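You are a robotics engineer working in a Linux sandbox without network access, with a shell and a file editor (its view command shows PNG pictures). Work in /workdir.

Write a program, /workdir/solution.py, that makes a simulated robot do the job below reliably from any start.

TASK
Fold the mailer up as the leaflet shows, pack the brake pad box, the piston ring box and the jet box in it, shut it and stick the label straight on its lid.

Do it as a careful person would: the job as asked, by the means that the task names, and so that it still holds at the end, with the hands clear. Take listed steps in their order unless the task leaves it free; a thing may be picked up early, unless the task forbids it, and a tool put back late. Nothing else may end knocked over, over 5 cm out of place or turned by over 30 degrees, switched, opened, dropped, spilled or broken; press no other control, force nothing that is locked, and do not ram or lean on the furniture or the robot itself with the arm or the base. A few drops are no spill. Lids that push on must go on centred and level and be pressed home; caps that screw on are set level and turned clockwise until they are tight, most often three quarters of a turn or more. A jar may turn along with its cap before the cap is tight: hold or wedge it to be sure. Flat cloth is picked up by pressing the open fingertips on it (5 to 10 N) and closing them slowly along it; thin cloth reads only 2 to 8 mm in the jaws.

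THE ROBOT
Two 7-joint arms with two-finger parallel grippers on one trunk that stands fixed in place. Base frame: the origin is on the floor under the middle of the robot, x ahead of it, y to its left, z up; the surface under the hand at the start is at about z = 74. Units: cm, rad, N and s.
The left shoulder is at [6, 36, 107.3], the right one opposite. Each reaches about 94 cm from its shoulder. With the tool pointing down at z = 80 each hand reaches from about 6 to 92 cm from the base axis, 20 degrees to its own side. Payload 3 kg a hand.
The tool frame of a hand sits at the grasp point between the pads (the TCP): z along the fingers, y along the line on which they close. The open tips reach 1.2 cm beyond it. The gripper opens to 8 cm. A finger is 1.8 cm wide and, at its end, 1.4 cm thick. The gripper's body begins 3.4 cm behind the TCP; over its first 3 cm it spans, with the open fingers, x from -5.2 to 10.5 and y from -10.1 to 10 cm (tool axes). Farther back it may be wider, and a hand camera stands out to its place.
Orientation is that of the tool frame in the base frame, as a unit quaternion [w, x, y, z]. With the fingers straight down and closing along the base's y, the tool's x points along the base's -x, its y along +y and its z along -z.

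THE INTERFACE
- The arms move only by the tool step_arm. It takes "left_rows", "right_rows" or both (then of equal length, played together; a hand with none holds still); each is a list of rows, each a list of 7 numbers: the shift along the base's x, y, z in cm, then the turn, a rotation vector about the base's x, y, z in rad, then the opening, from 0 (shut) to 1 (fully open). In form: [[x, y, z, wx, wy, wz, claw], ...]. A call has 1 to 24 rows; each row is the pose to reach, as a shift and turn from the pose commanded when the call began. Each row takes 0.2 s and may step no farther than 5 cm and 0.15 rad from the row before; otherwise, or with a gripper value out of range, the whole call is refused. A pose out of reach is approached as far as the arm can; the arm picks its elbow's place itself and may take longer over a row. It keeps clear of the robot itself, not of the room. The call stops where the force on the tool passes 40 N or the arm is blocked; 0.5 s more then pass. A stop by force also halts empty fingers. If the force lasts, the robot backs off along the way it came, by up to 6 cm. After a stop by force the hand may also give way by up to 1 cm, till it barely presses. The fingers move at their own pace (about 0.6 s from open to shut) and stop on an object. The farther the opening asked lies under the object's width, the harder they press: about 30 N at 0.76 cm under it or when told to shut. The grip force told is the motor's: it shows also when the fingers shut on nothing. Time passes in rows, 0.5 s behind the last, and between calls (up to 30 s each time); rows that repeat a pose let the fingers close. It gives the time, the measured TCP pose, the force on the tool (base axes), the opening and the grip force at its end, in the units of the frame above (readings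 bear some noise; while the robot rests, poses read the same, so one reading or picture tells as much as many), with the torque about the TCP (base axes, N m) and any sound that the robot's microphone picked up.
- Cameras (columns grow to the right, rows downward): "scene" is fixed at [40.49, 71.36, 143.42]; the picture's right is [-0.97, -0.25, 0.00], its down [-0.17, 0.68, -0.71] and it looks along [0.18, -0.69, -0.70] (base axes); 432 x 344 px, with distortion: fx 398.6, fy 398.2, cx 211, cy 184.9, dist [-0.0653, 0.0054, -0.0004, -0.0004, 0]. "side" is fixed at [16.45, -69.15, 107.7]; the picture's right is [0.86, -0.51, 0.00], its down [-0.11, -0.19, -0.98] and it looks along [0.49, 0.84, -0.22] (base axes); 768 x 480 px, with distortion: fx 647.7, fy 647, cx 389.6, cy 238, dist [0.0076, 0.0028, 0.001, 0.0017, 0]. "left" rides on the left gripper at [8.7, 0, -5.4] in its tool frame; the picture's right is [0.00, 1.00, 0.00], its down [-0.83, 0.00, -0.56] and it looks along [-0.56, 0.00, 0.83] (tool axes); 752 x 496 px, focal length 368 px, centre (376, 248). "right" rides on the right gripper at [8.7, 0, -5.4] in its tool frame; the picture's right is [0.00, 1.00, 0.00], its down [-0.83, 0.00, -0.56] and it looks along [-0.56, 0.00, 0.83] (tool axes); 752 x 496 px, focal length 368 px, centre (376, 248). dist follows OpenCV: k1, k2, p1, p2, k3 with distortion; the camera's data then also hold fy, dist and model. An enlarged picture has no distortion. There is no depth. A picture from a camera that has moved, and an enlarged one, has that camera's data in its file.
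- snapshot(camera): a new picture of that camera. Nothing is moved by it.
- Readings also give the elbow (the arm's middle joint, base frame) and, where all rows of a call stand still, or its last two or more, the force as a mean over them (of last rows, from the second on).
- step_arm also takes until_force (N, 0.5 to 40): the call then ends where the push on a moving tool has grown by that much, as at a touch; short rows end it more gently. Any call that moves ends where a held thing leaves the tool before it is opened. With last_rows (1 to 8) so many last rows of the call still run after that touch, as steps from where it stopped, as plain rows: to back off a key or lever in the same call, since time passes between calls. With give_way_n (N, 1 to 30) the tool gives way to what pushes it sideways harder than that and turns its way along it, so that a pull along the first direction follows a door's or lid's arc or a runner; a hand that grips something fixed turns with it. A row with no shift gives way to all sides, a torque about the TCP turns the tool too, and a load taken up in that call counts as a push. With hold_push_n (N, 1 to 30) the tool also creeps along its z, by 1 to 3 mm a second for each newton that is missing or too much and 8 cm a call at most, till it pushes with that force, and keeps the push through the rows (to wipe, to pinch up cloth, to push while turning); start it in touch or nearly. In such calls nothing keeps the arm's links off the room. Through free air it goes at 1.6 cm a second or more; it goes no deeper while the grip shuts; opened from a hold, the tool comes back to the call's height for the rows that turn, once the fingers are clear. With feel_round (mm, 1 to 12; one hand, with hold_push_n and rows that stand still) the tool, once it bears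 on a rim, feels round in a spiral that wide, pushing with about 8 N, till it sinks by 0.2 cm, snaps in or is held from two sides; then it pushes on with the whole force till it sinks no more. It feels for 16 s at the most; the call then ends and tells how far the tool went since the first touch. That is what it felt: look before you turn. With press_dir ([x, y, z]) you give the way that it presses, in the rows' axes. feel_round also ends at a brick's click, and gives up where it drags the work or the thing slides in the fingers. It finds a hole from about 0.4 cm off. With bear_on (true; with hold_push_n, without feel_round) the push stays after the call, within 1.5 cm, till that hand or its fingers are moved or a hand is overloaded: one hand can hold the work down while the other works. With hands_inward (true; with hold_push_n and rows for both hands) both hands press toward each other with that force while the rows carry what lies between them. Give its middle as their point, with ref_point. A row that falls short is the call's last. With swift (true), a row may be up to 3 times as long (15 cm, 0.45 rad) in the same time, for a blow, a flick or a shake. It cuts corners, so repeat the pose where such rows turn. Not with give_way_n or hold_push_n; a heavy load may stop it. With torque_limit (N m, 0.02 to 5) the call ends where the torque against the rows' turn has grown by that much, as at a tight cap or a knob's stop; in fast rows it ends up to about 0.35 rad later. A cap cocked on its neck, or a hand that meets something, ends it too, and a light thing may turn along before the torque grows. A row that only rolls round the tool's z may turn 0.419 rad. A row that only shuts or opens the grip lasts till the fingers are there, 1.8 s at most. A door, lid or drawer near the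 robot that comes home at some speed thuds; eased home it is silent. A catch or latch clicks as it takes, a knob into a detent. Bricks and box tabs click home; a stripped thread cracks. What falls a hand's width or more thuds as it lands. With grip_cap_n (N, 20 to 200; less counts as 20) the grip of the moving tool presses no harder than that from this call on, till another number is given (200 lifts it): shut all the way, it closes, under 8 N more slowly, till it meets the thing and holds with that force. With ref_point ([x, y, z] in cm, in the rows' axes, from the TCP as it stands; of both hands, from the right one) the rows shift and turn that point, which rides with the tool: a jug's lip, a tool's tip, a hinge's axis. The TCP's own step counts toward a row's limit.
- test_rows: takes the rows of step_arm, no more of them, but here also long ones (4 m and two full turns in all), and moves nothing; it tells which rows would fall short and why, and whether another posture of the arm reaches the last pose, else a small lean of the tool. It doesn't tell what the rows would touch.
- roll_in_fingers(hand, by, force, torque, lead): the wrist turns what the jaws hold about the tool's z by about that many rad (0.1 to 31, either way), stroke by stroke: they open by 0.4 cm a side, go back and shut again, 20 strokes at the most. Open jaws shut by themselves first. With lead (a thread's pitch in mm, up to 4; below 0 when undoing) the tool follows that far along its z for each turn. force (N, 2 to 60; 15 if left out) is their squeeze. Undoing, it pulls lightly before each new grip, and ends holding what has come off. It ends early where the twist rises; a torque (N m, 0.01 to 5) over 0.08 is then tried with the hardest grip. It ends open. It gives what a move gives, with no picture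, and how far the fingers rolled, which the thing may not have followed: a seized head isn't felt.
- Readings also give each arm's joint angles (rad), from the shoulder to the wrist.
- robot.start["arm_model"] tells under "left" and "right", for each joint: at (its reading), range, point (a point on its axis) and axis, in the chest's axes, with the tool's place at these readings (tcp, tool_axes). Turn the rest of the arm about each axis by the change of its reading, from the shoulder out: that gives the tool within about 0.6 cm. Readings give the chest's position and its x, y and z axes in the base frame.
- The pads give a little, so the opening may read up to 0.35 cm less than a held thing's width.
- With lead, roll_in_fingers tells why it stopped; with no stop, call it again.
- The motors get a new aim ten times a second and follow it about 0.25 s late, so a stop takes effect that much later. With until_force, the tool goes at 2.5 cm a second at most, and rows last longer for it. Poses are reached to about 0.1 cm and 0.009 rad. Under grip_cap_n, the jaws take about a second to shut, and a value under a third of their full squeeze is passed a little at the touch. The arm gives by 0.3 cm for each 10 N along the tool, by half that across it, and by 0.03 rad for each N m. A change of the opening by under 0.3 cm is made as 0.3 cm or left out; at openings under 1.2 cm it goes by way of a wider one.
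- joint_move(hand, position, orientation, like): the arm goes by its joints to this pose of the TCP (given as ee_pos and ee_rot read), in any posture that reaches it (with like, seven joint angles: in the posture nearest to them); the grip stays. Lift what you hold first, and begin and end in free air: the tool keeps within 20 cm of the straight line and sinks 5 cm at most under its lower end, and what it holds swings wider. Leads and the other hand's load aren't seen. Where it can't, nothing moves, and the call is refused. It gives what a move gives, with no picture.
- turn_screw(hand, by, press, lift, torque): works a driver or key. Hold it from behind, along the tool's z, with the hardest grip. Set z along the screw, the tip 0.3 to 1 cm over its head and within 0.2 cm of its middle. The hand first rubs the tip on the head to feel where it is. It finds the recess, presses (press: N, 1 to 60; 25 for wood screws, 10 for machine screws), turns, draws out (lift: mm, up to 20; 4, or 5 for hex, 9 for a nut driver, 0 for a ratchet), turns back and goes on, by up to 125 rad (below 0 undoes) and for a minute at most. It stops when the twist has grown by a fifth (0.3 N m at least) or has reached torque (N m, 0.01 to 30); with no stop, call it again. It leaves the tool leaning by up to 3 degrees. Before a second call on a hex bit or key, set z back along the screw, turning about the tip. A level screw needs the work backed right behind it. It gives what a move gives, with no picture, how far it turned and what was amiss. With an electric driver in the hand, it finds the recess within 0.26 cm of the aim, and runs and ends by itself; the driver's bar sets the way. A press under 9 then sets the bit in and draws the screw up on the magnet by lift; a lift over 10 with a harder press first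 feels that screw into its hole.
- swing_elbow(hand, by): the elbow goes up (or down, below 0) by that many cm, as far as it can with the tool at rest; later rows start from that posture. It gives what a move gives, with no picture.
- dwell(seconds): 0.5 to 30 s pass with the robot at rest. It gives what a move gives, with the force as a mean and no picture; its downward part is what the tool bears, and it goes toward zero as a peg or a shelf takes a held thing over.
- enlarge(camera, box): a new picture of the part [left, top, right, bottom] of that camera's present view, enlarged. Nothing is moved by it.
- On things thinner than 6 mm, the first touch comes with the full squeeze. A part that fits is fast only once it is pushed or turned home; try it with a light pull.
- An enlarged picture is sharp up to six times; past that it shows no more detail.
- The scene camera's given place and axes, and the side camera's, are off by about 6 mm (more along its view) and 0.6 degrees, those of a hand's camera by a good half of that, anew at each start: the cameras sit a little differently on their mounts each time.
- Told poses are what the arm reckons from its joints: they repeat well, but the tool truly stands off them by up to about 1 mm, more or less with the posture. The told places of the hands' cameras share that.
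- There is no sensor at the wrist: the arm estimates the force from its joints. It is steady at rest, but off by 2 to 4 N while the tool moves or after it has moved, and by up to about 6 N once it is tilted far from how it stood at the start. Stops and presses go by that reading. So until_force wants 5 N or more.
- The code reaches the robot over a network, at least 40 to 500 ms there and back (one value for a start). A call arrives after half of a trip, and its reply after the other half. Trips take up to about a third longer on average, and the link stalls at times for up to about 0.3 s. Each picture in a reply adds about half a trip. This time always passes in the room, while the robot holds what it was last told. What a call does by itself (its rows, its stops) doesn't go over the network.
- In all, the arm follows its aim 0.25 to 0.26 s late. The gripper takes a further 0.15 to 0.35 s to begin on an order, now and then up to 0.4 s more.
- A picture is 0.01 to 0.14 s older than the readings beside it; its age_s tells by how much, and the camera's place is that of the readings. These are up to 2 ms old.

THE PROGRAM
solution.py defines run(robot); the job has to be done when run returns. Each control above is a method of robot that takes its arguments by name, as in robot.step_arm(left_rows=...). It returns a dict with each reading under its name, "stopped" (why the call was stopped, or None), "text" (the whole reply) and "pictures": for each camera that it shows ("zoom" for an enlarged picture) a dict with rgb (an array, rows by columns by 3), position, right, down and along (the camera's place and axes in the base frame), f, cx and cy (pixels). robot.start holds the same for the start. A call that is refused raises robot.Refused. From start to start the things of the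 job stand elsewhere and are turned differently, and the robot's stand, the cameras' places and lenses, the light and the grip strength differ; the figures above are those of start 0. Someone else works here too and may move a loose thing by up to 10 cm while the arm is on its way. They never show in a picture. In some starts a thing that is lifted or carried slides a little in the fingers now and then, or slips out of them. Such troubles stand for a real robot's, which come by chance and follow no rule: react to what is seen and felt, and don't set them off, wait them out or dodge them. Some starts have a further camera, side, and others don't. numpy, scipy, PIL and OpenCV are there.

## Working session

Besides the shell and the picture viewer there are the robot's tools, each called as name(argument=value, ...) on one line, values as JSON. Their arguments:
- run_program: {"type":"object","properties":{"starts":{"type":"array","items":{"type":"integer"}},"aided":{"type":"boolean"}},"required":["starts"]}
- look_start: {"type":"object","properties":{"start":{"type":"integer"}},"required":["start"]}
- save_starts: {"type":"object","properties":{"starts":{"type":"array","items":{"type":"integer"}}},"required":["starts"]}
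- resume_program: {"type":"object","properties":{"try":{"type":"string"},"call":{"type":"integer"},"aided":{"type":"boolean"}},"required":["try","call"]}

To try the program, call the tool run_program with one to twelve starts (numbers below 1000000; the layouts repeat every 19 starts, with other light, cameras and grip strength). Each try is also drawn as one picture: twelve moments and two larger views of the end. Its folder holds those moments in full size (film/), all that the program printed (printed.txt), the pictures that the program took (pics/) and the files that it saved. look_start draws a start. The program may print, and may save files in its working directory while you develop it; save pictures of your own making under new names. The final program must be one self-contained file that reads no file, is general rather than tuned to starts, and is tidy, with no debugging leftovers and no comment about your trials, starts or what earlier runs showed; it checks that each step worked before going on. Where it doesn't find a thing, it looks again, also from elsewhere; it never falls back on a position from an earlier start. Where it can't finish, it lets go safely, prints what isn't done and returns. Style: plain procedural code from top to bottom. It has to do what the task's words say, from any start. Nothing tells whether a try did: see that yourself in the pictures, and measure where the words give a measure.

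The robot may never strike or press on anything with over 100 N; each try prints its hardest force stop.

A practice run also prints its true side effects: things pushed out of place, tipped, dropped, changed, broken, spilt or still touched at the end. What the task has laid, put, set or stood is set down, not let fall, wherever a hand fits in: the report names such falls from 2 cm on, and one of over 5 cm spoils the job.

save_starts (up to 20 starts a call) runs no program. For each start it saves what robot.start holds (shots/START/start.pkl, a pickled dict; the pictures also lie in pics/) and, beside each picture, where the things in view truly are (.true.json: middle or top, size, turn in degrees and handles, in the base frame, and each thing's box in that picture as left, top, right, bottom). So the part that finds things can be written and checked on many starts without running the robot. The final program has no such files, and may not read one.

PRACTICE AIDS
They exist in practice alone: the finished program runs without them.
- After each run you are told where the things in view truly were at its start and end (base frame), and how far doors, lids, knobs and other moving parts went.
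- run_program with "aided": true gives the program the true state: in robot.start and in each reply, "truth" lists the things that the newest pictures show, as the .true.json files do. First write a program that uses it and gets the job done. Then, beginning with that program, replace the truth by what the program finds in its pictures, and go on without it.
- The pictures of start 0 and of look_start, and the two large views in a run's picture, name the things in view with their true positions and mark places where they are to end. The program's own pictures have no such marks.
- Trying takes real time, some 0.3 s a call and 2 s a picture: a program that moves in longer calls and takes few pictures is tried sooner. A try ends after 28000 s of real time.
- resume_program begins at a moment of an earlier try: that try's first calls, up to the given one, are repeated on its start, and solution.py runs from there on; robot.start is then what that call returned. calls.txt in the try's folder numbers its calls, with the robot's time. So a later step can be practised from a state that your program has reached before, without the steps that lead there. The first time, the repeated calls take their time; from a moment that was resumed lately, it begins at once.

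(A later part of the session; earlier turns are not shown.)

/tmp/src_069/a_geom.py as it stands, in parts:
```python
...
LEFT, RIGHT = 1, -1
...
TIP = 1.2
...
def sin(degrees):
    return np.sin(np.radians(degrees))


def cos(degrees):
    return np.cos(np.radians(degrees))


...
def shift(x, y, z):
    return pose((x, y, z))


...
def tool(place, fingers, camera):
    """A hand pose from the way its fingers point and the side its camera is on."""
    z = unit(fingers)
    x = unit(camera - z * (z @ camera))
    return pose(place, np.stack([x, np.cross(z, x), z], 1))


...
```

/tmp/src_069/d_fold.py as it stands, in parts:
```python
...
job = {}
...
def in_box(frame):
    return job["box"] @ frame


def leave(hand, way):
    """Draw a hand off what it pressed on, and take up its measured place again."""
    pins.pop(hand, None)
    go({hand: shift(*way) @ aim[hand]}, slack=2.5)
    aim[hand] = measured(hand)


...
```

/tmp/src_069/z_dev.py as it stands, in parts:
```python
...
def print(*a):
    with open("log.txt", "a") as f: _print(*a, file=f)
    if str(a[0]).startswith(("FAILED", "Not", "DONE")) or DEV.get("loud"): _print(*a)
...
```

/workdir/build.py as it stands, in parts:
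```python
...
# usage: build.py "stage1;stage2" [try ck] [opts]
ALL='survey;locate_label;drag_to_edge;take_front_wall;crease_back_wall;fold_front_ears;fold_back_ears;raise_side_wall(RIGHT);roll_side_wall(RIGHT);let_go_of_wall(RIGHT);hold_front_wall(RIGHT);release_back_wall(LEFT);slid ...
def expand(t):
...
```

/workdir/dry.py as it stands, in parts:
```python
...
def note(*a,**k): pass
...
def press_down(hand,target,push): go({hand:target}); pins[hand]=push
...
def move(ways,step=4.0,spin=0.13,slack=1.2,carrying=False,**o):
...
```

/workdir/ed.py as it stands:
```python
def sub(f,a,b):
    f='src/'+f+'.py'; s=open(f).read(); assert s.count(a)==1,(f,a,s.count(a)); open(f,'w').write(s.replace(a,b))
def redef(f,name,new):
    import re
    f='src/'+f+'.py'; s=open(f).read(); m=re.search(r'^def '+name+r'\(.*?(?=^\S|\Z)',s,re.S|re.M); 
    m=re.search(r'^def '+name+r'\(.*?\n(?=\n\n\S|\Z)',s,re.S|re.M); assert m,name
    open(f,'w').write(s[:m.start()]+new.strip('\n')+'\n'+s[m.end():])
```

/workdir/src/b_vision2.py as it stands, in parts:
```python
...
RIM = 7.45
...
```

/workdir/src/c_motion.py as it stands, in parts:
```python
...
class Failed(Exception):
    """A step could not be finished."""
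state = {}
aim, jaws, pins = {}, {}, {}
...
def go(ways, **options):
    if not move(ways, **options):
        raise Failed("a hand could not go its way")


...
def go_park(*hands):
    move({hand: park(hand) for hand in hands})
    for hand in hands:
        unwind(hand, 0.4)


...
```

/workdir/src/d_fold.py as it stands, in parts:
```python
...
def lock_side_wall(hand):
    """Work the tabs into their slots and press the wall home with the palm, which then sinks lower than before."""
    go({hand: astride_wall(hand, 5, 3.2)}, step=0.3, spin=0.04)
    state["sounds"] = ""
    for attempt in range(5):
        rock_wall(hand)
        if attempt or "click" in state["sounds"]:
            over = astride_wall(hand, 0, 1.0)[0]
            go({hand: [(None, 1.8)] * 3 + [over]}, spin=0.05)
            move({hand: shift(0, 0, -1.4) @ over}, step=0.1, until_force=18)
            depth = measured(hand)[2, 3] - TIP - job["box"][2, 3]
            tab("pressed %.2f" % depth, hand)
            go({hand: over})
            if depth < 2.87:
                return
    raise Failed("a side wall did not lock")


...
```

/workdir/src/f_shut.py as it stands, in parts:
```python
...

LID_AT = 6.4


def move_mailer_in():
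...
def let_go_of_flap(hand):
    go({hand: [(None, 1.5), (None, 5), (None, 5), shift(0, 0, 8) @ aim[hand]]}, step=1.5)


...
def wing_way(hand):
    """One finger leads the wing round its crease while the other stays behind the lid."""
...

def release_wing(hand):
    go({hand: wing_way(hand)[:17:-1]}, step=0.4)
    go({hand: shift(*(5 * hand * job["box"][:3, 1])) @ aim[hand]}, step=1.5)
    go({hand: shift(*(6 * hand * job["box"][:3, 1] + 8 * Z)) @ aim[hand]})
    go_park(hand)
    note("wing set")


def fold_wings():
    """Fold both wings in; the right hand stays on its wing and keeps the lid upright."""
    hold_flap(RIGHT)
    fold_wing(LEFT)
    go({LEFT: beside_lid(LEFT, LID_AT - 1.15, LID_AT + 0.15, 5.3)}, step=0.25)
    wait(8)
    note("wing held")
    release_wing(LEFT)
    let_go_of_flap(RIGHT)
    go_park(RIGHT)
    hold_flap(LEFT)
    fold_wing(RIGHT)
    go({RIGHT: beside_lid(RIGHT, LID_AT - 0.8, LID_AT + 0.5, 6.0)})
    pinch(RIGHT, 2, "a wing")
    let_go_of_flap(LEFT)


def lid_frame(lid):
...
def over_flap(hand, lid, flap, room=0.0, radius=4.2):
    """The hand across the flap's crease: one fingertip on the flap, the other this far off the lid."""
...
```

```bash
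cd /workdir && for s in 4 6 7 11; do echo "=== $s"; n=$(grep -n "off:" runs/070_start$s/log.txt | tail -1 | cut -d: -f1); tail -n +$n runs/070_start$s/log.txt | grep -v "hover\|pressed:\|^before\|label bent\|label lifted\|pinch the tuck" | sed -E 's/ ?(B|Li|Lt|Ri|Rt)=(8[89]|9[01])//g; s/\| L\[[^]]*\] ([0-9.]*) R\[[^]]*\] ([0-9.]*)/|\1 \2/' | cut -c1-190; done; grep -h "stopped in" runs/070_start{4,6,11}/log.txt | cut -c1-160
```

```text
=== 4
[271] off: M=[-0.1 -0.1  0.1  0.5  0. ] |3.54 0.29 clicks=2
by joints l j[0.18, -0.76, -0.01, 2.73, -0.01, 1.18, -1.39] e[-10  39 136] f[2 0 0] r j[1.16, 0.29, -0.22, 2.62, 0.25, 0.24, -0.89] e[ 14 -22 135] f[-2  0  0]
by joints l j[0.27, -0.68, 0.12, 2.67, 0.08, 1.15, -1.23] e[ -7  39 137] f[ 2  0 -1] r j[0.17, -0.75, -0.01, 2.72, -0.01, 1.17, -1.42] e[ -9 -39 136] f[0 1 0]
[285] chosen: M=[-0.1 -0.2  0.   0.2  0. ] |7.96 7.98 room=1.17 leaf=6120
[301] lowered: M=[-0.1 -0.2  0.   0.2  0. ] |4.91 7.98
by joints l j[0.4, -0.68, -0.0, 2.68, 0.0, 1.15, -1.15] e[ -6  41 137] f[ 2  0 -2] r j[0.17, -0.75, -0.02, 2.72, -0.01, 1.17, -1.41] e[ -9 -39 136] f[-1  1  0]
[311] chosen: M=[-0.1 -0.1  0.   0.3  0. ] |8.00 7.98 room=1.18 leaf=6060
[327] lowered: M=[-0.1 -0.1  0.   0.3  0. ] |5.08 7.98
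by joints l j[0.41, -0.68, -0.01, 2.68, -0.0, 1.15, -1.15] e[ -6  42 137] f[ 2 -2  0] r j[0.17, -0.75, -0.02, 2.72, -0.01, 1.17, -1.41] e[ -9 -39 136] f[-2  1  0]
[337] chosen: M=[-0.1 -0.1  0.   0.2  0. ] |7.98 7.98 room=1.14 leaf=6000
[353] lowered: M=[-0.1 -0.1  0.   0.2  0. ] |6.42 7.98
[365] pinch the front wall: M=[-0.1 -0.1  0.   0.2  0. ] |8.00 0.29
[367] slid y: M=[-0.1 -0.2  0.   0.   0. ] |8.00 0.29
by joints l j[0.04, -0.53, -0.02, 2.57, -0.01, 1.1, -1.54] e[ -3  37 139] f[ 2 -1  0] r j[0.28, -0.41, 0.14, 2.46, 0.06, 1.08, -1.19] e[  1 -36 140] f[-2  2 -1]
[390] wing held: Lw=164 M=[ 0.1 -0.2  0.1 -0.   0. ] |1.23 0.29
[396] wing set: Lw=98 M=[ 0.3 -0.2  0.1 -0.   0. ] |8.00 0.29
[412] pinch a wing: Lw=98 Rw=172 M=[ 0.4 -0.1  0.  -1.   0. ] |0.29 0.60
[418] flap 110: Lw=98 Rw=172 flap=105 M=[ 0.5  0.   0.  -2.   0. ] |5.20 0.59
[424] wing set: Lw=98 Rw=103 flap=106 M=[ 0.5  0.   0.  -2.   0. ] |5.17 7.96
[427] lid 58: Lw=98 lid=57 Rw=103 flap=113 M=[ 0.4 -0.1  0.  -1.   0. ] |4.41 7.96
[429] lid 66: Lw=98 lid=66 Rw=103 flap=111 M=[ 0.5 -0.1  0.  -0.   0. ] |4.41 7.96
[433] lid down: F=89 Lw=98 lid=92 Rw=103 flap=88 M=[-0.1 -0.3  0.  -2.   0. ] |6.15 7.96 z=7.02
[437] lid free: F=89 Lw=98 lid=92 Rw=103 flap=88 M=[-0.1 -0.3  0.  -2.   0. ] |6.17 7.96
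[445] label: Rw=103 M=[-0.2 -0.1  0.  -0.2  0. ] |7.97 7.96 xy=[ 63.8 -21.9] yaw=-2.3 share=1.0
[451] label pinched: Rw=103 M=[-0.2 -0.1  0.  -0.2  0. ] |7.97 0.04
[457] label over: F=89 lid=92 Rw=103 flap=88 M=[-0.2 -0.1  0.  -0.2  0. ] |7.97 0.03
[463] label pinned: F=89 lid=92 Rw=103 flap=88 M=[-0.2 -0.1  0.  -0.2  0. ] |1.43 0.03
[516] label on lid: F=89 Lw=98 lid=91 Rw=103 flap=88 M=[-0.1 -0.1  0.  -0.2  0. ] |8.00 8.00 xy=[-0.  -1.8] yaw=-0.35 share=1.0
DONE 517
=== 6
[275] off: M=[-0.  -0.2  0.2 -0.8  0. ] |3.46 0.29 clicks=2
by joints l j[0.29, -0.79, -0.01, 2.74, -0.0, 1.19, -1.24] e[-10  41 135] f[-1  1  0] r j[1.25, 0.26, -0.34, 2.69, 0.38, 0.22, -1.06] e[ 14 -22 136] f[-1 -3  0]
by joints l j[0.37, -0.67, 0.12, 2.67, 0.08, 1.14, -1.09] e[ -7  40 137] f[0 0 0] r j[0.07, -0.72, -0.02, 2.7, -0.01, 1.16, -1.56] e[ -9 -37 137] f[-1 -3 -1]
[289] chosen: M=[-0.1 -0.2  0.1 -0.5  0. ] |7.99 7.97 room=1.15 leaf=5340
[305] lowered: M=[-0.1 -0.2  0.1 -0.5  0. ] |4.91 7.97
[313] chosen: M=[-0.2 -0.2  0.1 -0.5  0. ] |7.99 7.97 room=1.19 leaf=5340
[329] lowered: M=[-0.2 -0.2  0.1 -0.5  0. ] |5.09 7.97
[337] chosen: M=[-0.2 -0.2  0.1 -0.5  0. ] |7.99 7.97 room=1.16 leaf=5340
[354] lowered: M=[-0.2 -0.2  0.1  0.5  0. ] |6.44 7.97
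[366] pinch the front wall: M=[-0.1 -0.2  0.2 -0.5  0. ] |7.99 0.29
[368] slid y: M=[-0.1 -0.3  0.2  0.   0. ] |7.99 0.29
by joints l j[0.08, -0.52, -0.01, 2.57, -0.01, 1.09, -1.5] e[ -3  37 139] f[-1  0  1] r j[0.24, -0.43, 0.14, 2.48, 0.06, 1.08, -1.23] e[  0 -36 139] f[-1 -3 -1]
[391] wing held: Lw=163 M=[ 0.3 -0.3  0.2  0.   0. ] |1.31 0.29
[397] wing set: Lw=97 M=[ 0.5 -0.3  0.2  0.   0. ] |7.99 0.29
[413] pinch a wing: Lw=97 Rw=172 M=[ 0.4 -0.2  0.2 -1.   0. ] |0.29 0.61
[419] flap 110: Lw=97 Rw=172 flap=106 M=[ 0.5 -0.1  0.1 -2.   0. ] |5.18 0.59
[425] wing set: Lw=97 lid=2 Rw=103 flap=106 M=[ 0.6 -0.1  0.1 -2.   0. ] |5.20 7.96
[428] lid 58: Lw=97 lid=58 Rw=103 flap=110 M=[ 0.6 -0.1  0.1  0.   0. ] |4.55 7.96
[430] lid 66: Lw=97 lid=66 Rw=103 flap=108 M=[ 0.7 -0.1  0.1  0.   0. ] |4.55 7.96
[434] lid down: F=89 Lw=97 lid=92 Rw=103 flap=88 M=[-0.1 -0.4  0.1 -2.   0. ] |6.17 7.96 z=7.08
[438] lid free: F=89 Lw=97 lid=92 Rw=103 flap=88 M=[-0.1 -0.4  0.1 -2.   0. ] |6.19 7.96
[446] label: lid=92 Rw=103 M=[ 0.  -0.3  0.1  0.   0. ] |7.99 7.96 xy=[ 59.6 -23.3] yaw=-29.63 share=1.0
[452] label pinched: Rw=103 M=[ 0.  -0.3  0.1  0.   0. ] |7.99 0.04
[458] label over: F=89 lid=92 Rw=103 flap=88 M=[ 0.  -0.3  0.1  0.   0. ] |7.99 0.04
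[464] label pinned: F=89 lid=92 Rw=103 flap=88 M=[ 0.  -0.3  0.1  0.   0. ] |1.48 0.04
[517] label on lid: F=89 Lw=97 lid=92 Rw=103 flap=88 M=[-0.  -0.3  0.1 -0.1  0. ] |7.99 7.97 xy=[-0.  -1.8] yaw=0.32 share=1.0
DONE 518
=== 7
[267] off: M=[-0.  -0.1  0.1 -0.3  0. ] |3.46 0.29 clicks=2
by joints l j[0.52, -0.4, -0.16, 2.46, -0.07, 1.08, -1.13] e[  2  40 140] f[ 0  0 -2] r j[0.11, -0.4, -0.01, 2.46, -0.01, 1.08, -1.52] e[  1 -37 140] f[0 1 0]
[279] chosen: M=[-0.1 -0.1  0.  -0.5  0. ] |7.99 7.99 room=0.55 leaf=5220
[295] lowered: M=[-0.1 -0.1  0.  -0.5  0. ] |4.93 7.99
[303] chosen: M=[-0.1 -0.2  0.  -0.5  0. ] |7.99 7.99 room=1.16 leaf=5220
[309] drawn: M=[-0.1 -0.2  0.  -0.5  0. ] |0.00 7.99 way=[-6.  0.] room=0.8
[317] chosen: M=[-0.1 -0.2  0.  -0.5  0. ] |7.99 7.99 room=1.15 leaf=5220
[334] lowered: M=[-0.1 -0.2  0.  -0.5  0. ] |5.08 7.99
[342] chosen: M=[-0.1 -0.2  0.  -0.5  0. ] |7.99 7.99 room=1.15 leaf=5220
[358] lowered: M=[-0.  -0.2  0.  -0.5  0. ] |6.44 7.99
by joints l j[0.34, -0.41, -0.0, 2.47, -0.0, 1.08, -1.18] e[  1  38 140] f[0 2 2] r j[0.11, -0.4, -0.02, 2.46, -0.01, 1.08, -1.51] e[  1 -37 140] f[ 0 -1  0]
[372] pinch the front wall: M=[-0.1 -0.2  0.1 -0.4  0. ] |7.99 0.29
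[374] slid y: M=[-0.1 -0.2  0.1  0.   0. ] |7.99 0.29
[395] wing held: Lw=164 M=[ 0.2 -0.3  0.1 -0.1  0. ] |1.26 0.29
[401] wing set: Lw=98 M=[ 0.4 -0.2  0.1 -0.1  0. ] |7.99 0.29
[417] pinch a wing: Lw=98 Rw=172 M=[ 0.3 -0.2  0.1 -1.1  0. ] |0.29 0.61
[423] flap 110: Lw=98 Rw=172 flap=105 M=[ 0.5 -0.1  0.  -2.1  0. ] |5.18 0.61
[429] wing set: Lw=98 Rw=103 flap=106 M=[ 0.5 -0.1  0.  -2.1  0. ] |5.18 7.99
[432] lid 58: Lw=98 lid=57 Rw=103 flap=112 M=[ 0.4 -0.2  0.  -1.1  0. ] |4.57 7.99
[434] lid 66: Lw=98 lid=65 Rw=103 flap=111 M=[ 0.6 -0.2  0.  -1.1  0. ] |4.57 7.99
[438] lid down: F=89 Lw=98 lid=92 Rw=103 flap=88 M=[-0.2 -0.4  0.  -3.1  0. ] |6.12 7.99 z=7.01
[442] lid free: F=89 Lw=98 lid=92 Rw=103 flap=88 M=[-0.2 -0.4  0.  -3.1  0. ] |6.16 7.99
[450] label: Lw=98 M=[-0.  -0.2  0.  -0.5  0. ] |7.96 7.99 xy=[ 73.4 -24.6] yaw=-8.63 share=0.98
[456] label pinched: Rw=103 M=[-0.  -0.2  0.  -0.5  0. ] |7.96 0.36
[462] label over: F=89 lid=92 Rw=103 flap=88 M=[-0.  -0.2  0.  -0.5  0. ] |7.96 0.04
[468] label pinned: F=89 lid=92 Rw=103 flap=88 M=[-0.  -0.2  0.  -0.5  0. ] |1.40 0.04
[521] label on lid: F=89 Lw=98 lid=92 Rw=103 flap=88 M=[-0.  -0.1  0.   0.4  0. ] |7.99 7.96 xy=[ 0.5 -1.9] yaw=-0.42 share=1.0
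DONE 522
=== 11
[285] off: M=[-0.1 -0.1  0.2 -0.3  0. ] |3.45 0.29 clicks=2
by joints l j[0.07, -0.87, -0.02, 2.79, -0.02, 1.23, -1.45] e[-13  38 134] f[-1  1  0] r j[1.23, 0.33, -0.24, 2.54, 0.28, 0.29, -0.89] e[ 14 -20 135] f[ 0  1 -1]
by joints l j[0.2, -0.78, 0.15, 2.73, 0.11, 1.19, -1.25] e[-10  38 136] f[-1  2 -1] r j[0.22, -0.7, -0.01, 2.69, -0.01, 1.15, -1.41] e[ -8 -39 137] f[-1  0  0]
[299] chosen: M=[-0.1 -0.2  0.1 -0.3  0. ] |7.96 8.00 room=1.18 leaf=6240
[315] lowered: M=[-0.1 -0.2  0.1 -0.3  0. ] |4.90 8.00
by joints l j[0.37, -0.77, -0.0, 2.73, -0.0, 1.18, -1.15] e[ -9  42 136] f[-1  1 -1] r j[0.23, -0.7, -0.01, 2.69, -0.01, 1.15, -1.41] e[ -8 -39 137] f[0 2 0]
[325] chosen: M=[-0.1 -0.2  0.1 -0.4  0. ] |8.00 8.00 room=1.15 leaf=6240
  #338 stopped in row 8 (left hand): the held thing left the tool; the comman stops so far: 1, the hardest at 40 N 
[347] chosen: M=[-0.1 -0.2  0.1 -0.2  0. ] |8.00 8.00 room=1.19 leaf=11940
  #359 stopped in row 7 (left hand): the held thing left the tool; the comman stops so far: 1, the hardest at 40 N 
by joints l j[0.37, -0.77, -0.0, 2.73, -0.0, 1.18, -1.15] e[ -9  42 136] f[0 1 0] r j[0.23, -0.7, -0.01, 2.69, -0.01, 1.15, -1.41] e[ -8 -39 137] f[0 1 1]
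[370] chosen: M=[-0.1 -0.2  0.1 -0.3  0. ] |8.00 8.00 room=1.19 leaf=11940
[386] lowered: M=[-0.1 -0.2  0.1 -0.3  0. ] |5.07 8.00
by joints l j[0.38, -0.76, -0.01, 2.73, -0.01, 1.18, -1.14] e[ -9  42 136] f[-1  1  0] r j[0.23, -0.7, -0.01, 2.69, -0.01, 1.15, -1.41] e[ -8 -39 137] f[ 1  2 -1]
[396] chosen: M=[-0.1 -0.2  0.1 -0.3  0. ] |7.96 8.00 room=0.52 leaf=6240
  #408 stopped in row 8 (left hand): the held thing left the tool; the comman stops so far: 1, the hardest at 40 N 
[415] chosen: M=[-0.1 -0.2  0.1 -0.3  0. ] |8.00 8.00 room=1.14 leaf=6240
[431] lowered: M=[-0.1 -0.1  0.1 -0.3  0. ] |6.40 8.00
by joints l j[0.36, -0.77, -0.01, 2.73, -0.0, 1.18, -1.16] e[ -9  42 136] f[-1  1  1] r j[0.23, -0.7, -0.01, 2.69, -0.01, 1.15, -1.41] e[ -8 -39 137] f[0 2 0]
[445] pinch the front wall: M=[-0.1 -0.2  0.1 -0.3  0. ] |8.00 0.29
[447] slid y: M=[-0.1 -0.2  0.2  0.   0. ] |8.00 0.29
[468] wing held: Lw=164 M=[ 0.3 -0.3  0.2 -0.2  0. ] |1.24 0.29
[474] wing set: Lw=98 M=[ 0.5 -0.2  0.2 -0.2  0. ] |8.00 0.29
[490] pinch a wing: Lw=98 Rw=172 M=[ 0.4 -0.2  0.1 -0.2  0. ] |0.29 0.61
[496] flap 110: Lw=98 Rw=172 flap=104 M=[ 0.6 -0.1  0.1 -1.2  0. ] |5.21 0.60
[502] wing set: Lw=98 Rw=103 flap=106 M=[ 0.4 -0.1  0.1 -2.2  0. ] |5.24 8.00
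[505] lid 58: Lw=98 lid=57 Rw=103 flap=112 M=[ 0.6 -0.2  0.1 -0.2  0. ] |4.49 8.00
[507] lid 66: Lw=98 lid=65 Rw=103 flap=110 M=[ 0.7 -0.2  0.1 -0.2  0. ] |4.47 8.00
[511] lid down: F=89 Lw=98 lid=92 Rw=103 flap=88 M=[-0.  -0.4  0.1 -2.2  0. ] |6.21 8.00 z=7.02
[515] lid free: F=89 Lw=98 lid=92 Rw=103 flap=88 M=[-0.  -0.4  0.1 -2.2  0. ] |6.25 8.00
[523] label: Rw=103 M=[-0.  -0.2  0.1 -0.5  0. ] |8.00 8.00 xy=[ 53.8 -20.8] yaw=14.77 share=0.97
[529] label pinched: Rw=103 M=[-0.  -0.2  0.1 -0.5  0. ] |8.00 0.04
[534] label over: F=89 lid=92 Rw=103 flap=88 M=[-0.  -0.2  0.1 -0.5  0. ] |8.00 0.04
[540] label pinned: F=89 lid=92 Rw=103 flap=88 M=[-0.  -0.2  0.1 -0.5  0. ] |1.43 0.04
[593] label on lid: F=89 Lw=98 lid=92 Rw=103 flap=88 M=[-0.1 -0.1  0.1 -0.5  0. ] |7.98 8.00 xy=[-0.  -1.6] yaw=0.44 share=1.0
DONE 594
  #104 stopped in row 4 (left hand): the held thing left the tool; the comman 
  #134 stopped in row 4 (right hand): the held thing left the tool; the comma 
  #164 stopped in row 1 (left hand): the force on the tool passed its limit a stops so far: 1, the hardest at 40 N 
  #216 stopped in row 19 (right hand): the held thing left the tool; the comm stops so far: 1, the hardest at 40 N 
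  #260 stopped in row 16 (left hand): the held thing left the tool; the comma stops so far: 1, the hardest at 40 N 
  #112 stopped in row 14 (left hand): the held thing left the tool; the comma 
  #146 stopped in row 1 (left hand): the force on the tool passed its limit a stops so far: 1, the hardest at 41 N 
  #216 stopped in row 19 (right hand): the held thing left the tool; the comm stops so far: 1, the hardest at 41 N 
  #104 stopped in row 4 (left hand): the held thing left the tool; the comman 
  #114 stopped in row 1 (right hand): the force on the tool passed its limit  stops so far: 1, the hardest at 40 N 
  #138 stopped in row 4 (right hand): the held thing left the tool; the comma stops so far: 1, the hardest at 40 N 
  #272 stopped in row 1 (left hand): the held thing left the tool; the comman stops so far: 1, the hardest at 40 N 
  #338 stopped in row 8 (left hand): the held thing left the tool; the comman stops so far: 1, the hardest at 40 N 
  #359 stopped in row 7 (left hand): the held thing left the tool; the comman stops so far: 1, the hardest at 40 N 
  #408 stopped in row 8 (left hand): the held thing left the tool; the comman stops so far: 1, the hardest at 40 N 
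```

```bash
cd /workdir && grep -h "\] pressed [0-9]" runs/0{5,6,7}*/log.txt | sed -E 's/.*pressed ([0-9.]+) o[0-9.]+ t([0-9.]+) i[0-9.]+ tab y(-?[0-9.]+) z(-?[0-9.]+).*clicks ([0-9]+)/\1 \3 \4 \5/' | python3 -c "
import sys,collections
d=collections.defaultdict(list)
for l in sys.stdin:
    w=l.split()
    if len(w)==4: d[(int(w[3]),'locked' if float(w[2])<0.1 and 0.5<float(w[1])<0.95 else 'y%s z%s'%(w[1],w[2]))].append(float(w[0]))
for k in sorted(d): print(k,len(d[k]),sorted(d[k]) if len(d[k])<30 else [sorted(d[k])[int(q*(len(d[k])-1))] for q in (0,.1,.25,.5,.75,.9,.95,1)])
"
grep -h "\] inward" runs/0{4,5,6,7}*/log.txt | sed -E 's/.*tab y(-?[0-9.]+) z(-?[0-9.]+).*clicks ([0-9]+)/\3 \2/' | awk '{k=$1" z"sprintf("%.1f",$2); c[k]++} END{for(k in c) print k, c[k]}' | sort
cat >> src/x_exp.py <<'E'


def x_lower(hand=LEFT, dx=0.0, extra=0.0, radius=4.2, flap=117, room=-0.2, end=66):
    job["box"] = job["box"] @ shift(dx, 0, 0)
    for a in range(2, end, 8):
        go({hand: [(shift(extra * lid / 58, 0, 0) @ p, w) for lid in range(a, a + 8, 2) for p, w in [over_flap(hand, lid, flap, room, radius)]]}, step=0.4)
        note("lid %d" % (a + 6), at=(0, 0, 11), r=14)
E
python3 build.py "x_lower()" 070_start5 release_wingRIGHT "{'loud':True}"
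```

```text
(0, 'y0.85 z0.29') 1 [3.02]
(0, 'y2.03 z0.40') 1 [2.96]
(2, 'locked') 41 [2.59, 2.68, 2.71, 2.74, 2.79, 2.9, 2.91, 2.92]
0 z0.2 6
0 z0.3 4
2 z0.0 4
2 z0.1 20
2 z0.2 17
resume 070_start5 call 410
```

```bash
cd /workdir && python3 - <<'E'
from ed import *
sub('d_fold','if depth < 2.87:','if depth < (3.05 if state["sounds"].count("click") >= 2 else 2.78):')
E
python3 build.py "x_lower()" 070_start5 release_wingRIGHT "{'loud':True}"
```

```text
resume 070_start5 call 410
```

resume_program(try="070_start5", call=410, aided=true)

```text
start 5: the program ran to its end; ended at 968 s after 18 calls; force stops 0; side effects: parcel lid is still touched; parcel flap is still touched; picture: runs/071_start5/film.png
truly, at the start (base frame, cm): mailer middle [46.9, -9.7, 74.1], turned -107.0 degrees; brake pad box middle [67.8, 14.3, 74.9], turned 109.0 degrees; mailer inside top [47.3, -9.8, 74.3], turned -107.0 degrees; piston ring box middle [78.2, 11.8, 74.8], turned 150.0 degrees; jet box middle [51.7, 18.9, 74.8], turned -130.0 degrees; label middle [72.9, -38.5, 81.5], turned -90.0 degrees; mailer right lid wing middle [62.0, -26.2, 74.1], turned to 0.0 degrees (shut 90.0, open 0.0); mailer left inner wall middle [53.1, 10.5, 74.1], turned to 0.0 degrees (shut 90.0, open 0.0); mailer left wall top middle [52.0, 6.9, 74.1], turned to 0.0 degrees (shut 90.0, open 0.0); mailer right back ear middle [52.5, -24.2, 74.1], turned to 0.0 degrees (shut 90.0, open 0.0); mailer lid middle [65.3, -15.3, 74.1], turned to -0.0 degrees (shut 90.0, open 0.0); mailer left outer wall middle [50.8, 3.1, 74.1], turned to 0.0 degrees (shut 90.0, open 0.0); mailer left front ear middle [41.3, 4.8, 74.1], turned to -0.0 degrees (shut 90.0, open 0.0); label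 feeder middle [77.0, -38.5, 77.7], turned -90.0 degrees; mailer tuck flap middle [74.1, -18.0, 74.1], turned to -0.0 degrees (shut 90.0, open 0.0); mailer back wall middle [56.2, -12.5, 74.1], turned to -0.0 degrees (shut 90.0, open 0.0)
truly, at the end (base frame, cm): mailer middle [46.7, -2.0, 74.1], turned -90.0 degrees; brake pad box middle [46.6, 2.3, 75.2], turned 89.0 degrees; mailer inside top [47.1, -2.0, 74.3], turned -90.0 degrees; piston ring box middle [48.8, -5.4, 75.1], turned 178.0 degrees; jet box middle [43.9, -4.6, 75.1], turned -1.0 degrees; label middle [72.9, -38.5, 81.5], turned -90.0 degrees; mailer tuck flap middle [41.6, -2.0, 83.0], turned to 110.4 degrees (shut 90.0, open 0.0); mailer lid middle [47.3, -2.0, 83.7], turned to 64.3 degrees (shut 90.0, open 0.0); mailer front wall middle [40.6, -2.0, 77.7], turned to 90.1 degrees (shut 90.0, open 0.0); mailer right lid wing middle [46.1, -10.1, 81.4], turned to 103.2 degrees (shut 90.0, open 0.0); mailer right wall top middle [46.6, -11.5, 81.3], turned to 88.7 degrees (shut 90.0, open 0.0); mailer right front ear middle [43.3, -11.5, 77.6], turned to 89.6 degrees (shut 90.0, open 0.0); mailer right inner wall middle [46.6, -11.1, 77.8], turned to 90.7 degrees (shut 90.0, open 0.0); mailer right outer wall middle [46.6, -11.9, 77.7], turned to 89.6 degrees (shut 90.0, open 0.0); mailer left lid wing middle [46.2, 6.3, 81.4], turned to 98.0 degrees (shut 90.0, open 0.0); mailer back wall middle [52.8, -2.0, 77.7], turned to 91.1 degrees (shut 90.0, open 0.0)
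truly, parts that move: mailer right lid wing turns from 90 (shut) to 0 (open) degrees: 0 at the start, -5.4 to 172 on the way, 103.2 at the end; mailer left inner wall turns from 90 (shut) to 0 (open) degrees: 0 at the start, 0 to 109.3 on the way, 90.6 at the end; mailer left wall top turns from 90 (shut) to 0 (open) degrees: 0 at the start, -0.3 to 99.3 on the way, 88.7 at the end; mailer right back ear turns from 90 (shut) to 0 (open) degrees: 0 at the start, 0 to 172 on the way, 89.6 at the end; mailer lid turns from 90 (shut) to 0 (open) degrees: -0 at the start, -7.5 to 64.3 on the way, 64.3 at the end; mailer left outer wall turns from 90 (shut) to 0 (open) degrees: 0 at the start, -0.2 to 90.6 on the way, 89.6 at the end; mailer left front ear turns from 90 (shut) to 0 (open) degrees: -0 at the start, -37.4 to 172 on the way, 89.9 at the end; mailer tuck flap turns from 90 (shut) to 0 (open) degrees: -0 at the start, -0.6 to 114.4 on the way, 110.4 at the end
  #412 stopped in row 5 (left hand): the held thing left the tool; the comman 
[414] lid 8: B=91 Lw=98 Lt=89 lid=10 Ri=91 Rw=103 Rt=89 flap=114 M=[ 0.5  0.1  0.1 -0.8  0. ] | L[1 0 4] 4.49 R[0 1 2] 8.00
[416] lid 16: B=91 Lw=98 Lt=89 lid=16 Ri=91 Rw=103 Rt=89 flap=114 M=[ 0.5  0.1  0.1 -0.8  0. ] | L[1 0 5] 4.49 R[0 1 2] 8.00
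[418] lid 24: B=91 Lw=98 Lt=89 lid=24 Ri=91 Rw=103 Rt=89 flap=114 M=[ 0.5  0.1  0.1 -0.8  0. ] | L[1 0 3] 4.51 R[0 1 2] 8.00
[420] lid 32: B=91 Lw=98 Lt=89 lid=32 Ri=91 Rw=103 Rt=89 flap=114 M=[ 0.5  0.1  0.1 -0.8  0. ] | L[0 0 4] 4.51 R[0 1 2] 8.00
[422] lid 40: B=91 Lw=98 lid=40 Ri=91 Rw=103 Rt=89 flap=114 M=[ 0.5  0.1  0.1 -0.8  0. ] | L[2 3 3] 4.51 R[0 1 2] 8.00
[424] lid 48: B=91 Lw=98 lid=48 Ri=91 Rw=103 Rt=89 flap=113 M=[ 0.5  0.1  0.1 -0.8  0. ] | L[ 0 -1  3] 4.51 R[0 1 2] 8.00
[426] lid 56: B=91 Lw=98 lid=56 Ri=91 Rw=103 Rt=89 flap=112 M=[ 0.5  0.1  0.1 -0.8  0. ] | L[0 2 6] 4.53 R[0 1 2] 8.00
[428] lid 64: B=91 Lw=98 lid=64 Ri=91 Rw=103 Rt=89 flap=110 M=[0.7 0.1 0.1 0.2 0. ] | L[0 0 6] 4.51 R[0 1 2] 8.00
DONE 428
```

```bash
cd /workdir && cat >> src/x_exp.py <<'E'


def x_low2(hand=LEFT, dx=0.0, radius=4.2, flap=117, room=-0.2):
    keep = job["box"]; job["box"] = keep @ shift(dx, 0, 0)
    go({hand: [over_flap(hand, lid, flap, room, radius) for lid in range(2, 51, 2)]}, step=0.4)
    job["box"] = keep; note("lid 50 dx %.1f" % dx, at=(0, 0, 11), r=14); job["box"] = keep @ shift(dx, 0, 0)
    go({hand: [over_flap(hand, lid, flap, room, radius) for lid in range(52, 59, 2)]}, step=0.4)
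    job["box"] = keep; note("lid 58", at=(0, 0, 11), r=14); job["box"] = keep @ shift(dx, 0, 0)
    go({hand: [over_flap(hand, lid, flap, room, radius) for lid in range(56, 1, -2)]}, step=0.4)
    job["box"] = keep; note("up", at=(0, 0, 11), r=14)
E
python3 build.py "x_low2(dx=0.5);x_low2(dx=0.8);x_low2(dx=0.0);x_low2(dx=0.5,room=-0.5)" 070_start5 release_wingRIGHT "{'loud':True}"
```

```text
resume 070_start5 call 410
```

resume_program(try="070_start5", call=410, aided=true)

```text
start 5: the program ran to its end; ended at 1020 s after 33 calls; force stops 0; side effects: none; picture: runs/072_start5/film.png
truly, at the start (base frame, cm): mailer middle [46.9, -9.7, 74.1], turned -107.0 degrees; brake pad box middle [67.8, 14.3, 74.9], turned 109.0 degrees; mailer inside top [47.3, -9.8, 74.3], turned -107.0 degrees; piston ring box middle [78.2, 11.8, 74.8], turned 150.0 degrees; jet box middle [51.7, 18.9, 74.8], turned -130.0 degrees; label middle [72.9, -38.5, 81.5], turned -90.0 degrees; mailer right lid wing middle [62.0, -26.2, 74.1], turned to 0.0 degrees (shut 90.0, open 0.0); mailer left inner wall middle [53.1, 10.5, 74.1], turned to 0.0 degrees (shut 90.0, open 0.0); mailer left wall top middle [52.0, 6.9, 74.1], turned to 0.0 degrees (shut 90.0, open 0.0); mailer right back ear middle [52.5, -24.2, 74.1], turned to 0.0 degrees (shut 90.0, open 0.0); mailer lid middle [65.3, -15.3, 74.1], turned to -0.0 degrees (shut 90.0, open 0.0); mailer left outer wall middle [50.8, 3.1, 74.1], turned to 0.0 degrees (shut 90.0, open 0.0); mailer left front ear middle [41.3, 4.8, 74.1], turned to -0.0 degrees (shut 90.0, open 0.0); label feeder middle [77.0, -38.5, 77.7], turned -90.0 degrees; mailer tuck flap middle [74.1, -18.0, 74.1], turned to -0.0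 degrees (shut 90.0, open 0.0); mailer back wall middle [56.2, -12.5, 74.1], turned to -0.0 degrees (shut 90.0, open 0.0)
truly, at the end (base frame, cm): mailer middle [49.6, -2.7, 74.1], turned -88.0 degrees; brake pad box middle [48.9, 1.9, 75.2], turned 92.0 degrees; piston ring box middle [51.7, -5.9, 75.1], turned -179.0 degrees; jet box middle [46.7, -5.3, 75.1], turned 1.0 degrees; label middle [72.9, -38.5, 81.5], turned -90.0 degrees; mailer lid middle [51.9, -2.6, 85.9], turned to 39.0 degrees (shut 90.0, open 0.0); mailer tuck flap middle [45.1, -2.8, 89.6], turned to 67.7 degrees (shut 90.0, open 0.0); mailer right lid wing middle [50.2, -10.8, 84.3], turned to 103.0 degrees (shut 90.0, open 0.0); mailer left lid wing middle [49.6, 5.6, 84.3], turned to 97.8 degrees (shut 90.0, open 0.0); mailer right wall top middle [49.9, -12.2, 81.3], turned to 88.7 degrees (shut 90.0, open 0.0); mailer back wall middle [55.7, -2.5, 77.7], turned to 90.0 degrees (shut 90.0, open 0.0); mailer left wall top middle [49.3, 6.8, 81.3], turned to 88.7 degrees (shut 90.0, open 0.0); mailer front wall middle [43.4, -2.9, 77.7], turned to 90.1 degrees (shut 90.0, open 0.0); mailer right outer wall middle [49.9, -12.5, 77.7], turned to 89.6 degrees (shut 90.0, open 0.0); mailer left inner wall middle [49.3, 6.4, 77.8], turned to 90.7 degrees (shut 90.0, open 0.0); mailer left back ear middle [52.6, 6.9, 77.6], turned to 90.0 degrees (shut 90.0, open 0.0)
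truly, parts that move: mailer right lid wing turns from 90 (shut) to 0 (open) degrees: 0 at the start, 0 to 103.4 on the way, 103 at the end; mailer left inner wall turns from 90 (shut) to 0 (open) degrees: 0 at the start, 0 to 90.7 on the way, 90.7 at the end; mailer left wall top turns from 90 (shut) to 0 (open) degrees: 0 at the start, 0 to 88.7 on the way, 88.7 at the end; mailer right back ear turns from 90 (shut) to 0 (open) degrees: 0 at the start, 0 to 0 on the way, 0 at the end; mailer lid turns from 90 (shut) to 0 (open) degrees: -0 at the start, -0 to 66.5 on the way, 39 at the end; mailer left outer wall turns from 90 (shut) to 0 (open) degrees: 0 at the start, 0 to 0 on the way, 0 at the end; mailer left front ear turns from 90 (shut) to 0 (open) degrees: -0 at the start, -0 to 89.9 on the way, 89.9 at the end; mailer tuck flap turns from 90 (shut) to 0 (open) degrees: -0 at the start, -0 to 114.4 on the way, 67.7 at the end
[414] lid 50 dx 0.5: B=91 Li=91 Lw=98 Lt=89 lid=49 Rw=103 Rt=89 flap=114 M=[ 0.9 -0.   0.1  0.2  0. ] | L[0 2 4] 4.53 R[0 1 2] 8.00
[416] lid 58: B=91 Li=91 Lw=98 Lt=89 lid=57 Rw=103 Rt=89 flap=113 M=[ 0.9 -0.   0.1  0.2  0. ] | L[-1  3  4] 4.53 R[0 1 2] 8.00
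  #417 stopped in row 12 (left hand): the held thing left the tool; the comma 
[419] up: B=89 Li=91 Lw=98 Lt=89 lid=27 Rw=103 Rt=89 flap=82 M=[ 3.6 -0.1  0.1  4.2  0. ] | L[-1  2  2] 4.46 R[-1  0  2] 8.00
[422] lid 50 dx 0.8: B=91 Lw=98 Lt=89 lid=59 Rw=103 Rt=89 flap=71 M=[ 3.6 -0.2  0.1  4.2  0. ] | L[1 1 3] 4.44 R[0 0 3] 8.00
[424] lid 58: Li=91 Lw=98 Lt=89 lid=65 Rw=103 Rt=89 flap=71 M=[ 3.6 -0.2  0.1  4.2  0. ] | L[2 0 5] 4.44 R[-1  0  2] 8.00
[427] up: B=90 Li=91 Lw=98 Lt=89 lid=35 Rw=103 Rt=89 flap=68 M=[ 4.  -0.3  0.1  5.2  0. ] | L[1 1 0] 4.44 R[0 0 2] 8.00
[430] lid 50 dx 0.0: Li=91 Lw=98 Lt=89 lid=61 Rw=103 Rt=89 flap=67 M=[ 3.6 -0.5  0.1  3.2  0. ] | L[2 1 2] 4.44 R[0 0 2] 8.00
[432] lid 58: Li=91 Lw=98 Lt=89 lid=66 Rw=103 Rt=89 flap=67 M=[ 3.5 -0.5  0.1  2.2  0. ] | L[2 0 2] 4.44 R[0 0 2] 8.00
[435] up: B=91 Lw=98 Lt=89 lid=38 Ri=91 Rw=103 Rt=89 flap=68 M=[ 3.5 -0.5  0.1  2.2  0. ] | L[2 0 0] 4.44 R[-1  0  2] 8.00
[438] lid 50 dx 0.5: B=91 Lw=98 Lt=89 lid=60 Rw=103 Rt=89 flap=69 M=[ 3.4 -0.6  0.1  2.2  0. ] | L[2 3 4] 4.14 R[-1  0  2] 8.00
[440] lid 58: Li=91 Lw=98 Lt=89 lid=66 Rw=103 Rt=89 flap=68 M=[ 3.4 -0.6  0.1  2.2  0. ] | L[-1  0  3] 4.14 R[-1  0  2] 8.00
[443] up: B=90 Li=91 Lw=98 Lt=89 lid=39 Rw=103 Rt=89 flap=68 M=[ 3.6 -0.6  0.1  2.2  0. ] | L[ 0 -1 -2] 4.14 R[-1  0  1] 8.00
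DONE 443
```

```bash
cd /workdir && python3 - <<'E'
from ed import *
redef('f_shut','release_wing','''
def release_wing(hand):
    go({hand: wing_way(hand)[:17:-1]}, step=0.4)
    go({hand: shift(*(5 * hand * job["box"][:3, 1])) @ aim[hand]}, step=1.5)
    go({hand: shift(*(6 * hand * job["box"][:3, 1] + 8 * Z)) @ aim[hand]})
    go_park(hand)
    note("wing set")
''')
redef('f_shut','lower_lid','''
def hold_side_wall(hand):
    """Press on the outer edge of a side wall's top, leaning out of the lid's way."""
    spot = in_box(tool((-0.5, 10.05 * hand, RIM - 0.1), (0, -hand * sin(40), -cos(40)), hand * Y)) @ shift(0, 0, -TIP)
    go({hand: [(shift(*(6 * hand * job["box"][:3, 1] + 10 * Z)) @ spot, 4.5), shift(*(1.5 * hand * job["box"][:3, 1] + 3 * Z)) @ spot]})
    press_down(hand, spot, 10)
    note("wall held", at=(0, 0, 11), r=16)


def lower_lid(hand):
    """Lead the flap in behind the front wall; where it lands on that wall, lift it and push it farther in."""
    hold_side_wall(-hand)
    go({hand: [over_flap(hand, lid, 117, -0.2) for lid in range(2, 51, 2)]}, step=0.4)
    note("lid 50", at=(0, 0, 11), r=16)
    for _ in range(4):
        if move({hand: [over_flap(hand, lid, 117, -0.2) for lid in range(52, 67, 2)]}, step=0.4, until_force=10):
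            note("lid 66", at=(0, 0, 11), r=16)
            leave(-hand, -2 * hand * job["box"][:3, 1] + 3 * Z)
            go({-hand: shift(*(-5 * hand * job["box"][:3, 1] + 8 * Z)) @ aim[-hand]})
            go_park(-hand)
            return
        note("flap touched", at=(0, 0, 11), r=16)
        go({hand: over_flap(hand, 50, 117, -0.2)}, step=0.4)
        job["box"] = in_box(shift(0.3, 0, 0))
        go({hand: over_flap(hand, 50, 117, -0.2)}, step=0.4)
    raise Failed("the tuck flap did not go in")
''')
sub('f_shut','''    let_go_of_flap(LEFT)
''','''    let_go_of_flap(LEFT)
    job["box"] = in_box(shift(WING_DRIFT, 0, 0))
''')
sub('f_shut','LID_AT = 6.4\n','LID_AT = 6.4\nWING_DRIFT = 0.4  # Folding the wings pushes the mailer back by this much.\n')
E
cat >> src/x_exp.py <<'E'


def x_drift():
    job["box"] = in_box(shift(WING_DRIFT, 0, 0))
E
python3 build.py "x_drift;fold_flap(LEFT)..look_into_mailer(LEFT)" 070_start5 fold_wings "{'loud':True}"
```

```text
resume 070_start5 call 399
```

resume_program(try="070_start5", call=399, aided=true)

```text
start 5: the program ran to its end; ended at 999 s after 37 calls; force stops 1, the hardest at 40 N; side effects: none; picture: runs/073_start5/film.png
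truly, at the start (base frame, cm): mailer middle [46.9, -9.7, 74.1], turned -107.0 degrees; brake pad box middle [67.8, 14.3, 74.9], turned 109.0 degrees; mailer inside top [47.3, -9.8, 74.3], turned -107.0 degrees; piston ring box middle [78.2, 11.8, 74.8], turned 150.0 degrees; jet box middle [51.7, 18.9, 74.8], turned -130.0 degrees; label middle [72.9, -38.5, 81.5], turned -90.0 degrees; mailer right lid wing middle [62.0, -26.2, 74.1], turned to 0.0 degrees (shut 90.0, open 0.0); mailer left inner wall middle [53.1, 10.5, 74.1], turned to 0.0 degrees (shut 90.0, open 0.0); mailer left wall top middle [52.0, 6.9, 74.1], turned to 0.0 degrees (shut 90.0, open 0.0); mailer right back ear middle [52.5, -24.2, 74.1], turned to 0.0 degrees (shut 90.0, open 0.0); mailer lid middle [65.3, -15.3, 74.1], turned to -0.0 degrees (shut 90.0, open 0.0); mailer left outer wall middle [50.8, 3.1, 74.1], turned to 0.0 degrees (shut 90.0, open 0.0); mailer left front ear middle [41.3, 4.8, 74.1], turned to -0.0 degrees (shut 90.0, open 0.0); label feeder middle [77.0, -38.5, 77.7], turned -90.0 degrees; mailer tuck flap middle [74.1, -18.0, 74.1], turned to -0.0 degrees (shut 90.0, open 0.0); mailer back wall middle [56.2, -12.5, 74.1], turned to -0.0 degrees (shut 90.0, open 0.0)
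truly, at the end (base frame, cm): mailer middle [47.3, -1.8, 74.1], turned -91.0 degrees; brake pad box middle [47.3, 2.5, 75.2], turned 89.0 degrees; mailer inside top [47.7, -1.8, 74.3], turned -91.0 degrees; piston ring box middle [49.5, -5.3, 75.1], turned 178.0 degrees; jet box middle [44.5, -4.4, 75.1], turned -2.0 degrees; label middle [72.9, -38.5, 81.5], turned -90.0 degrees; mailer lid middle [47.4, -1.8, 81.0], turned to 91.5 degrees (shut 90.0, open 0.0); mailer left wall top middle [47.4, 7.7, 81.3], turned to 88.7 degrees (shut 90.0, open 0.0); mailer right wall top middle [47.2, -11.3, 81.3], turned to 88.7 degrees (shut 90.0, open 0.0); mailer front wall middle [41.1, -1.8, 77.7], turned to 89.4 degrees (shut 90.0, open 0.0); mailer tuck flap middle [41.5, -1.8, 77.6], turned to 88.1 degrees (shut 90.0, open 0.0); mailer left lid wing middle [47.6, 6.5, 78.4], turned to 97.9 degrees (shut 90.0, open 0.0); mailer left front ear middle [44.0, 7.7, 77.6], turned to 89.9 degrees (shut 90.0, open 0.0); mailer left inner wall middle [47.4, 7.3, 77.8], turned to 90.8 degrees (shut 90.0, open 0.0); mailer right lid wing middle [47.4, -9.9, 78.4], turned to 103.1 degrees (shut 90.0, open 0.0); mailer left outer wall middle [47.4, 8.0, 77.7], turned to 89.6 degrees (shut 90.0, open 0.0)
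truly, parts that move: mailer right lid wing turns from 90 (shut) to 0 (open) degrees: 0 at the start, -5.4 to 172 on the way, 103.1 at the end; mailer left inner wall turns from 90 (shut) to 0 (open) degrees: 0 at the start, 0 to 109.3 on the way, 90.8 at the end; mailer left wall top turns from 90 (shut) to 0 (open) degrees: 0 at the start, -0.3 to 99.3 on the way, 88.7 at the end; mailer right back ear turns from 90 (shut) to 0 (open) degrees: 0 at the start, 0 to 172 on the way, 89.9 at the end; mailer lid turns from 90 (shut) to 0 (open) degrees: -0 at the start, -7.5 to 91.5 on the way, 91.5 at the end; mailer left outer wall turns from 90 (shut) to 0 (open) degrees: 0 at the start, -0.2 to 90.6 on the way, 89.6 at the end; mailer left front ear turns from 90 (shut) to 0 (open) degrees: -0 at the start, -37.4 to 172 on the way, 89.9 at the end; mailer tuck flap turns from 90 (shut) to 0 (open) degrees: -0 at the start, -0.6 to 114.4 on the way, 88.1 at the end
[405] flap 110: B=90 Lw=98 Ri=91 Rw=172 Rt=89 flap=109 M=[ 0.1  0.2  0.1 -1.8  0. ] | L[3 1 5] 5.20 R[-1  2 -1] 0.55
[411] wing set: B=90 Lw=98 Lt=89 Ri=91 Rw=103 Rt=89 flap=109 M=[ 0.2  0.2  0.1 -1.8  0. ] | L[2 1 3] 5.20 R[0 1 2] 8.00
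[416] wall held: Lw=98 Ri=91 Rw=103 Rt=89 flap=107 M=[ 0.2  0.2  0.1 -1.8  0. ] | L[1 1 3] 5.20 R[-4  1  9] 4.46
[419] lid 50: Lw=98 lid=50 Ri=91 Rw=103 Rt=89 flap=114 M=[ 0.2  0.2  0.1 -0.8  0. ] | L[-3  2  8] 4.32 R[-2  1 10] 4.49
[423] lid 66: Lw=98 lid=68 Ri=91 Rw=103 Rt=89 flap=106 M=[0.8 0.3 0.1 0.2 0. ] | L[-2  3  3] 4.46 R[-2  1  9] 4.51
[430] lid down: F=89 Lw=98 lid=92 Ri=91 Rw=103 Rt=89 flap=88 M=[ 0.9  0.3  0.1 -0.8  0. ] | L[-3  3 10] 6.21 R[-1  1  0] 8.00 z=7.04
[434] lid free: F=89 Lw=98 Lt=89 lid=92 Ri=91 Rw=103 Rt=89 flap=88 M=[ 0.9  0.3  0.1 -0.8  0. ] | L[1 0 0] 6.26 R[0 0 1] 8.00
DONE 436
```

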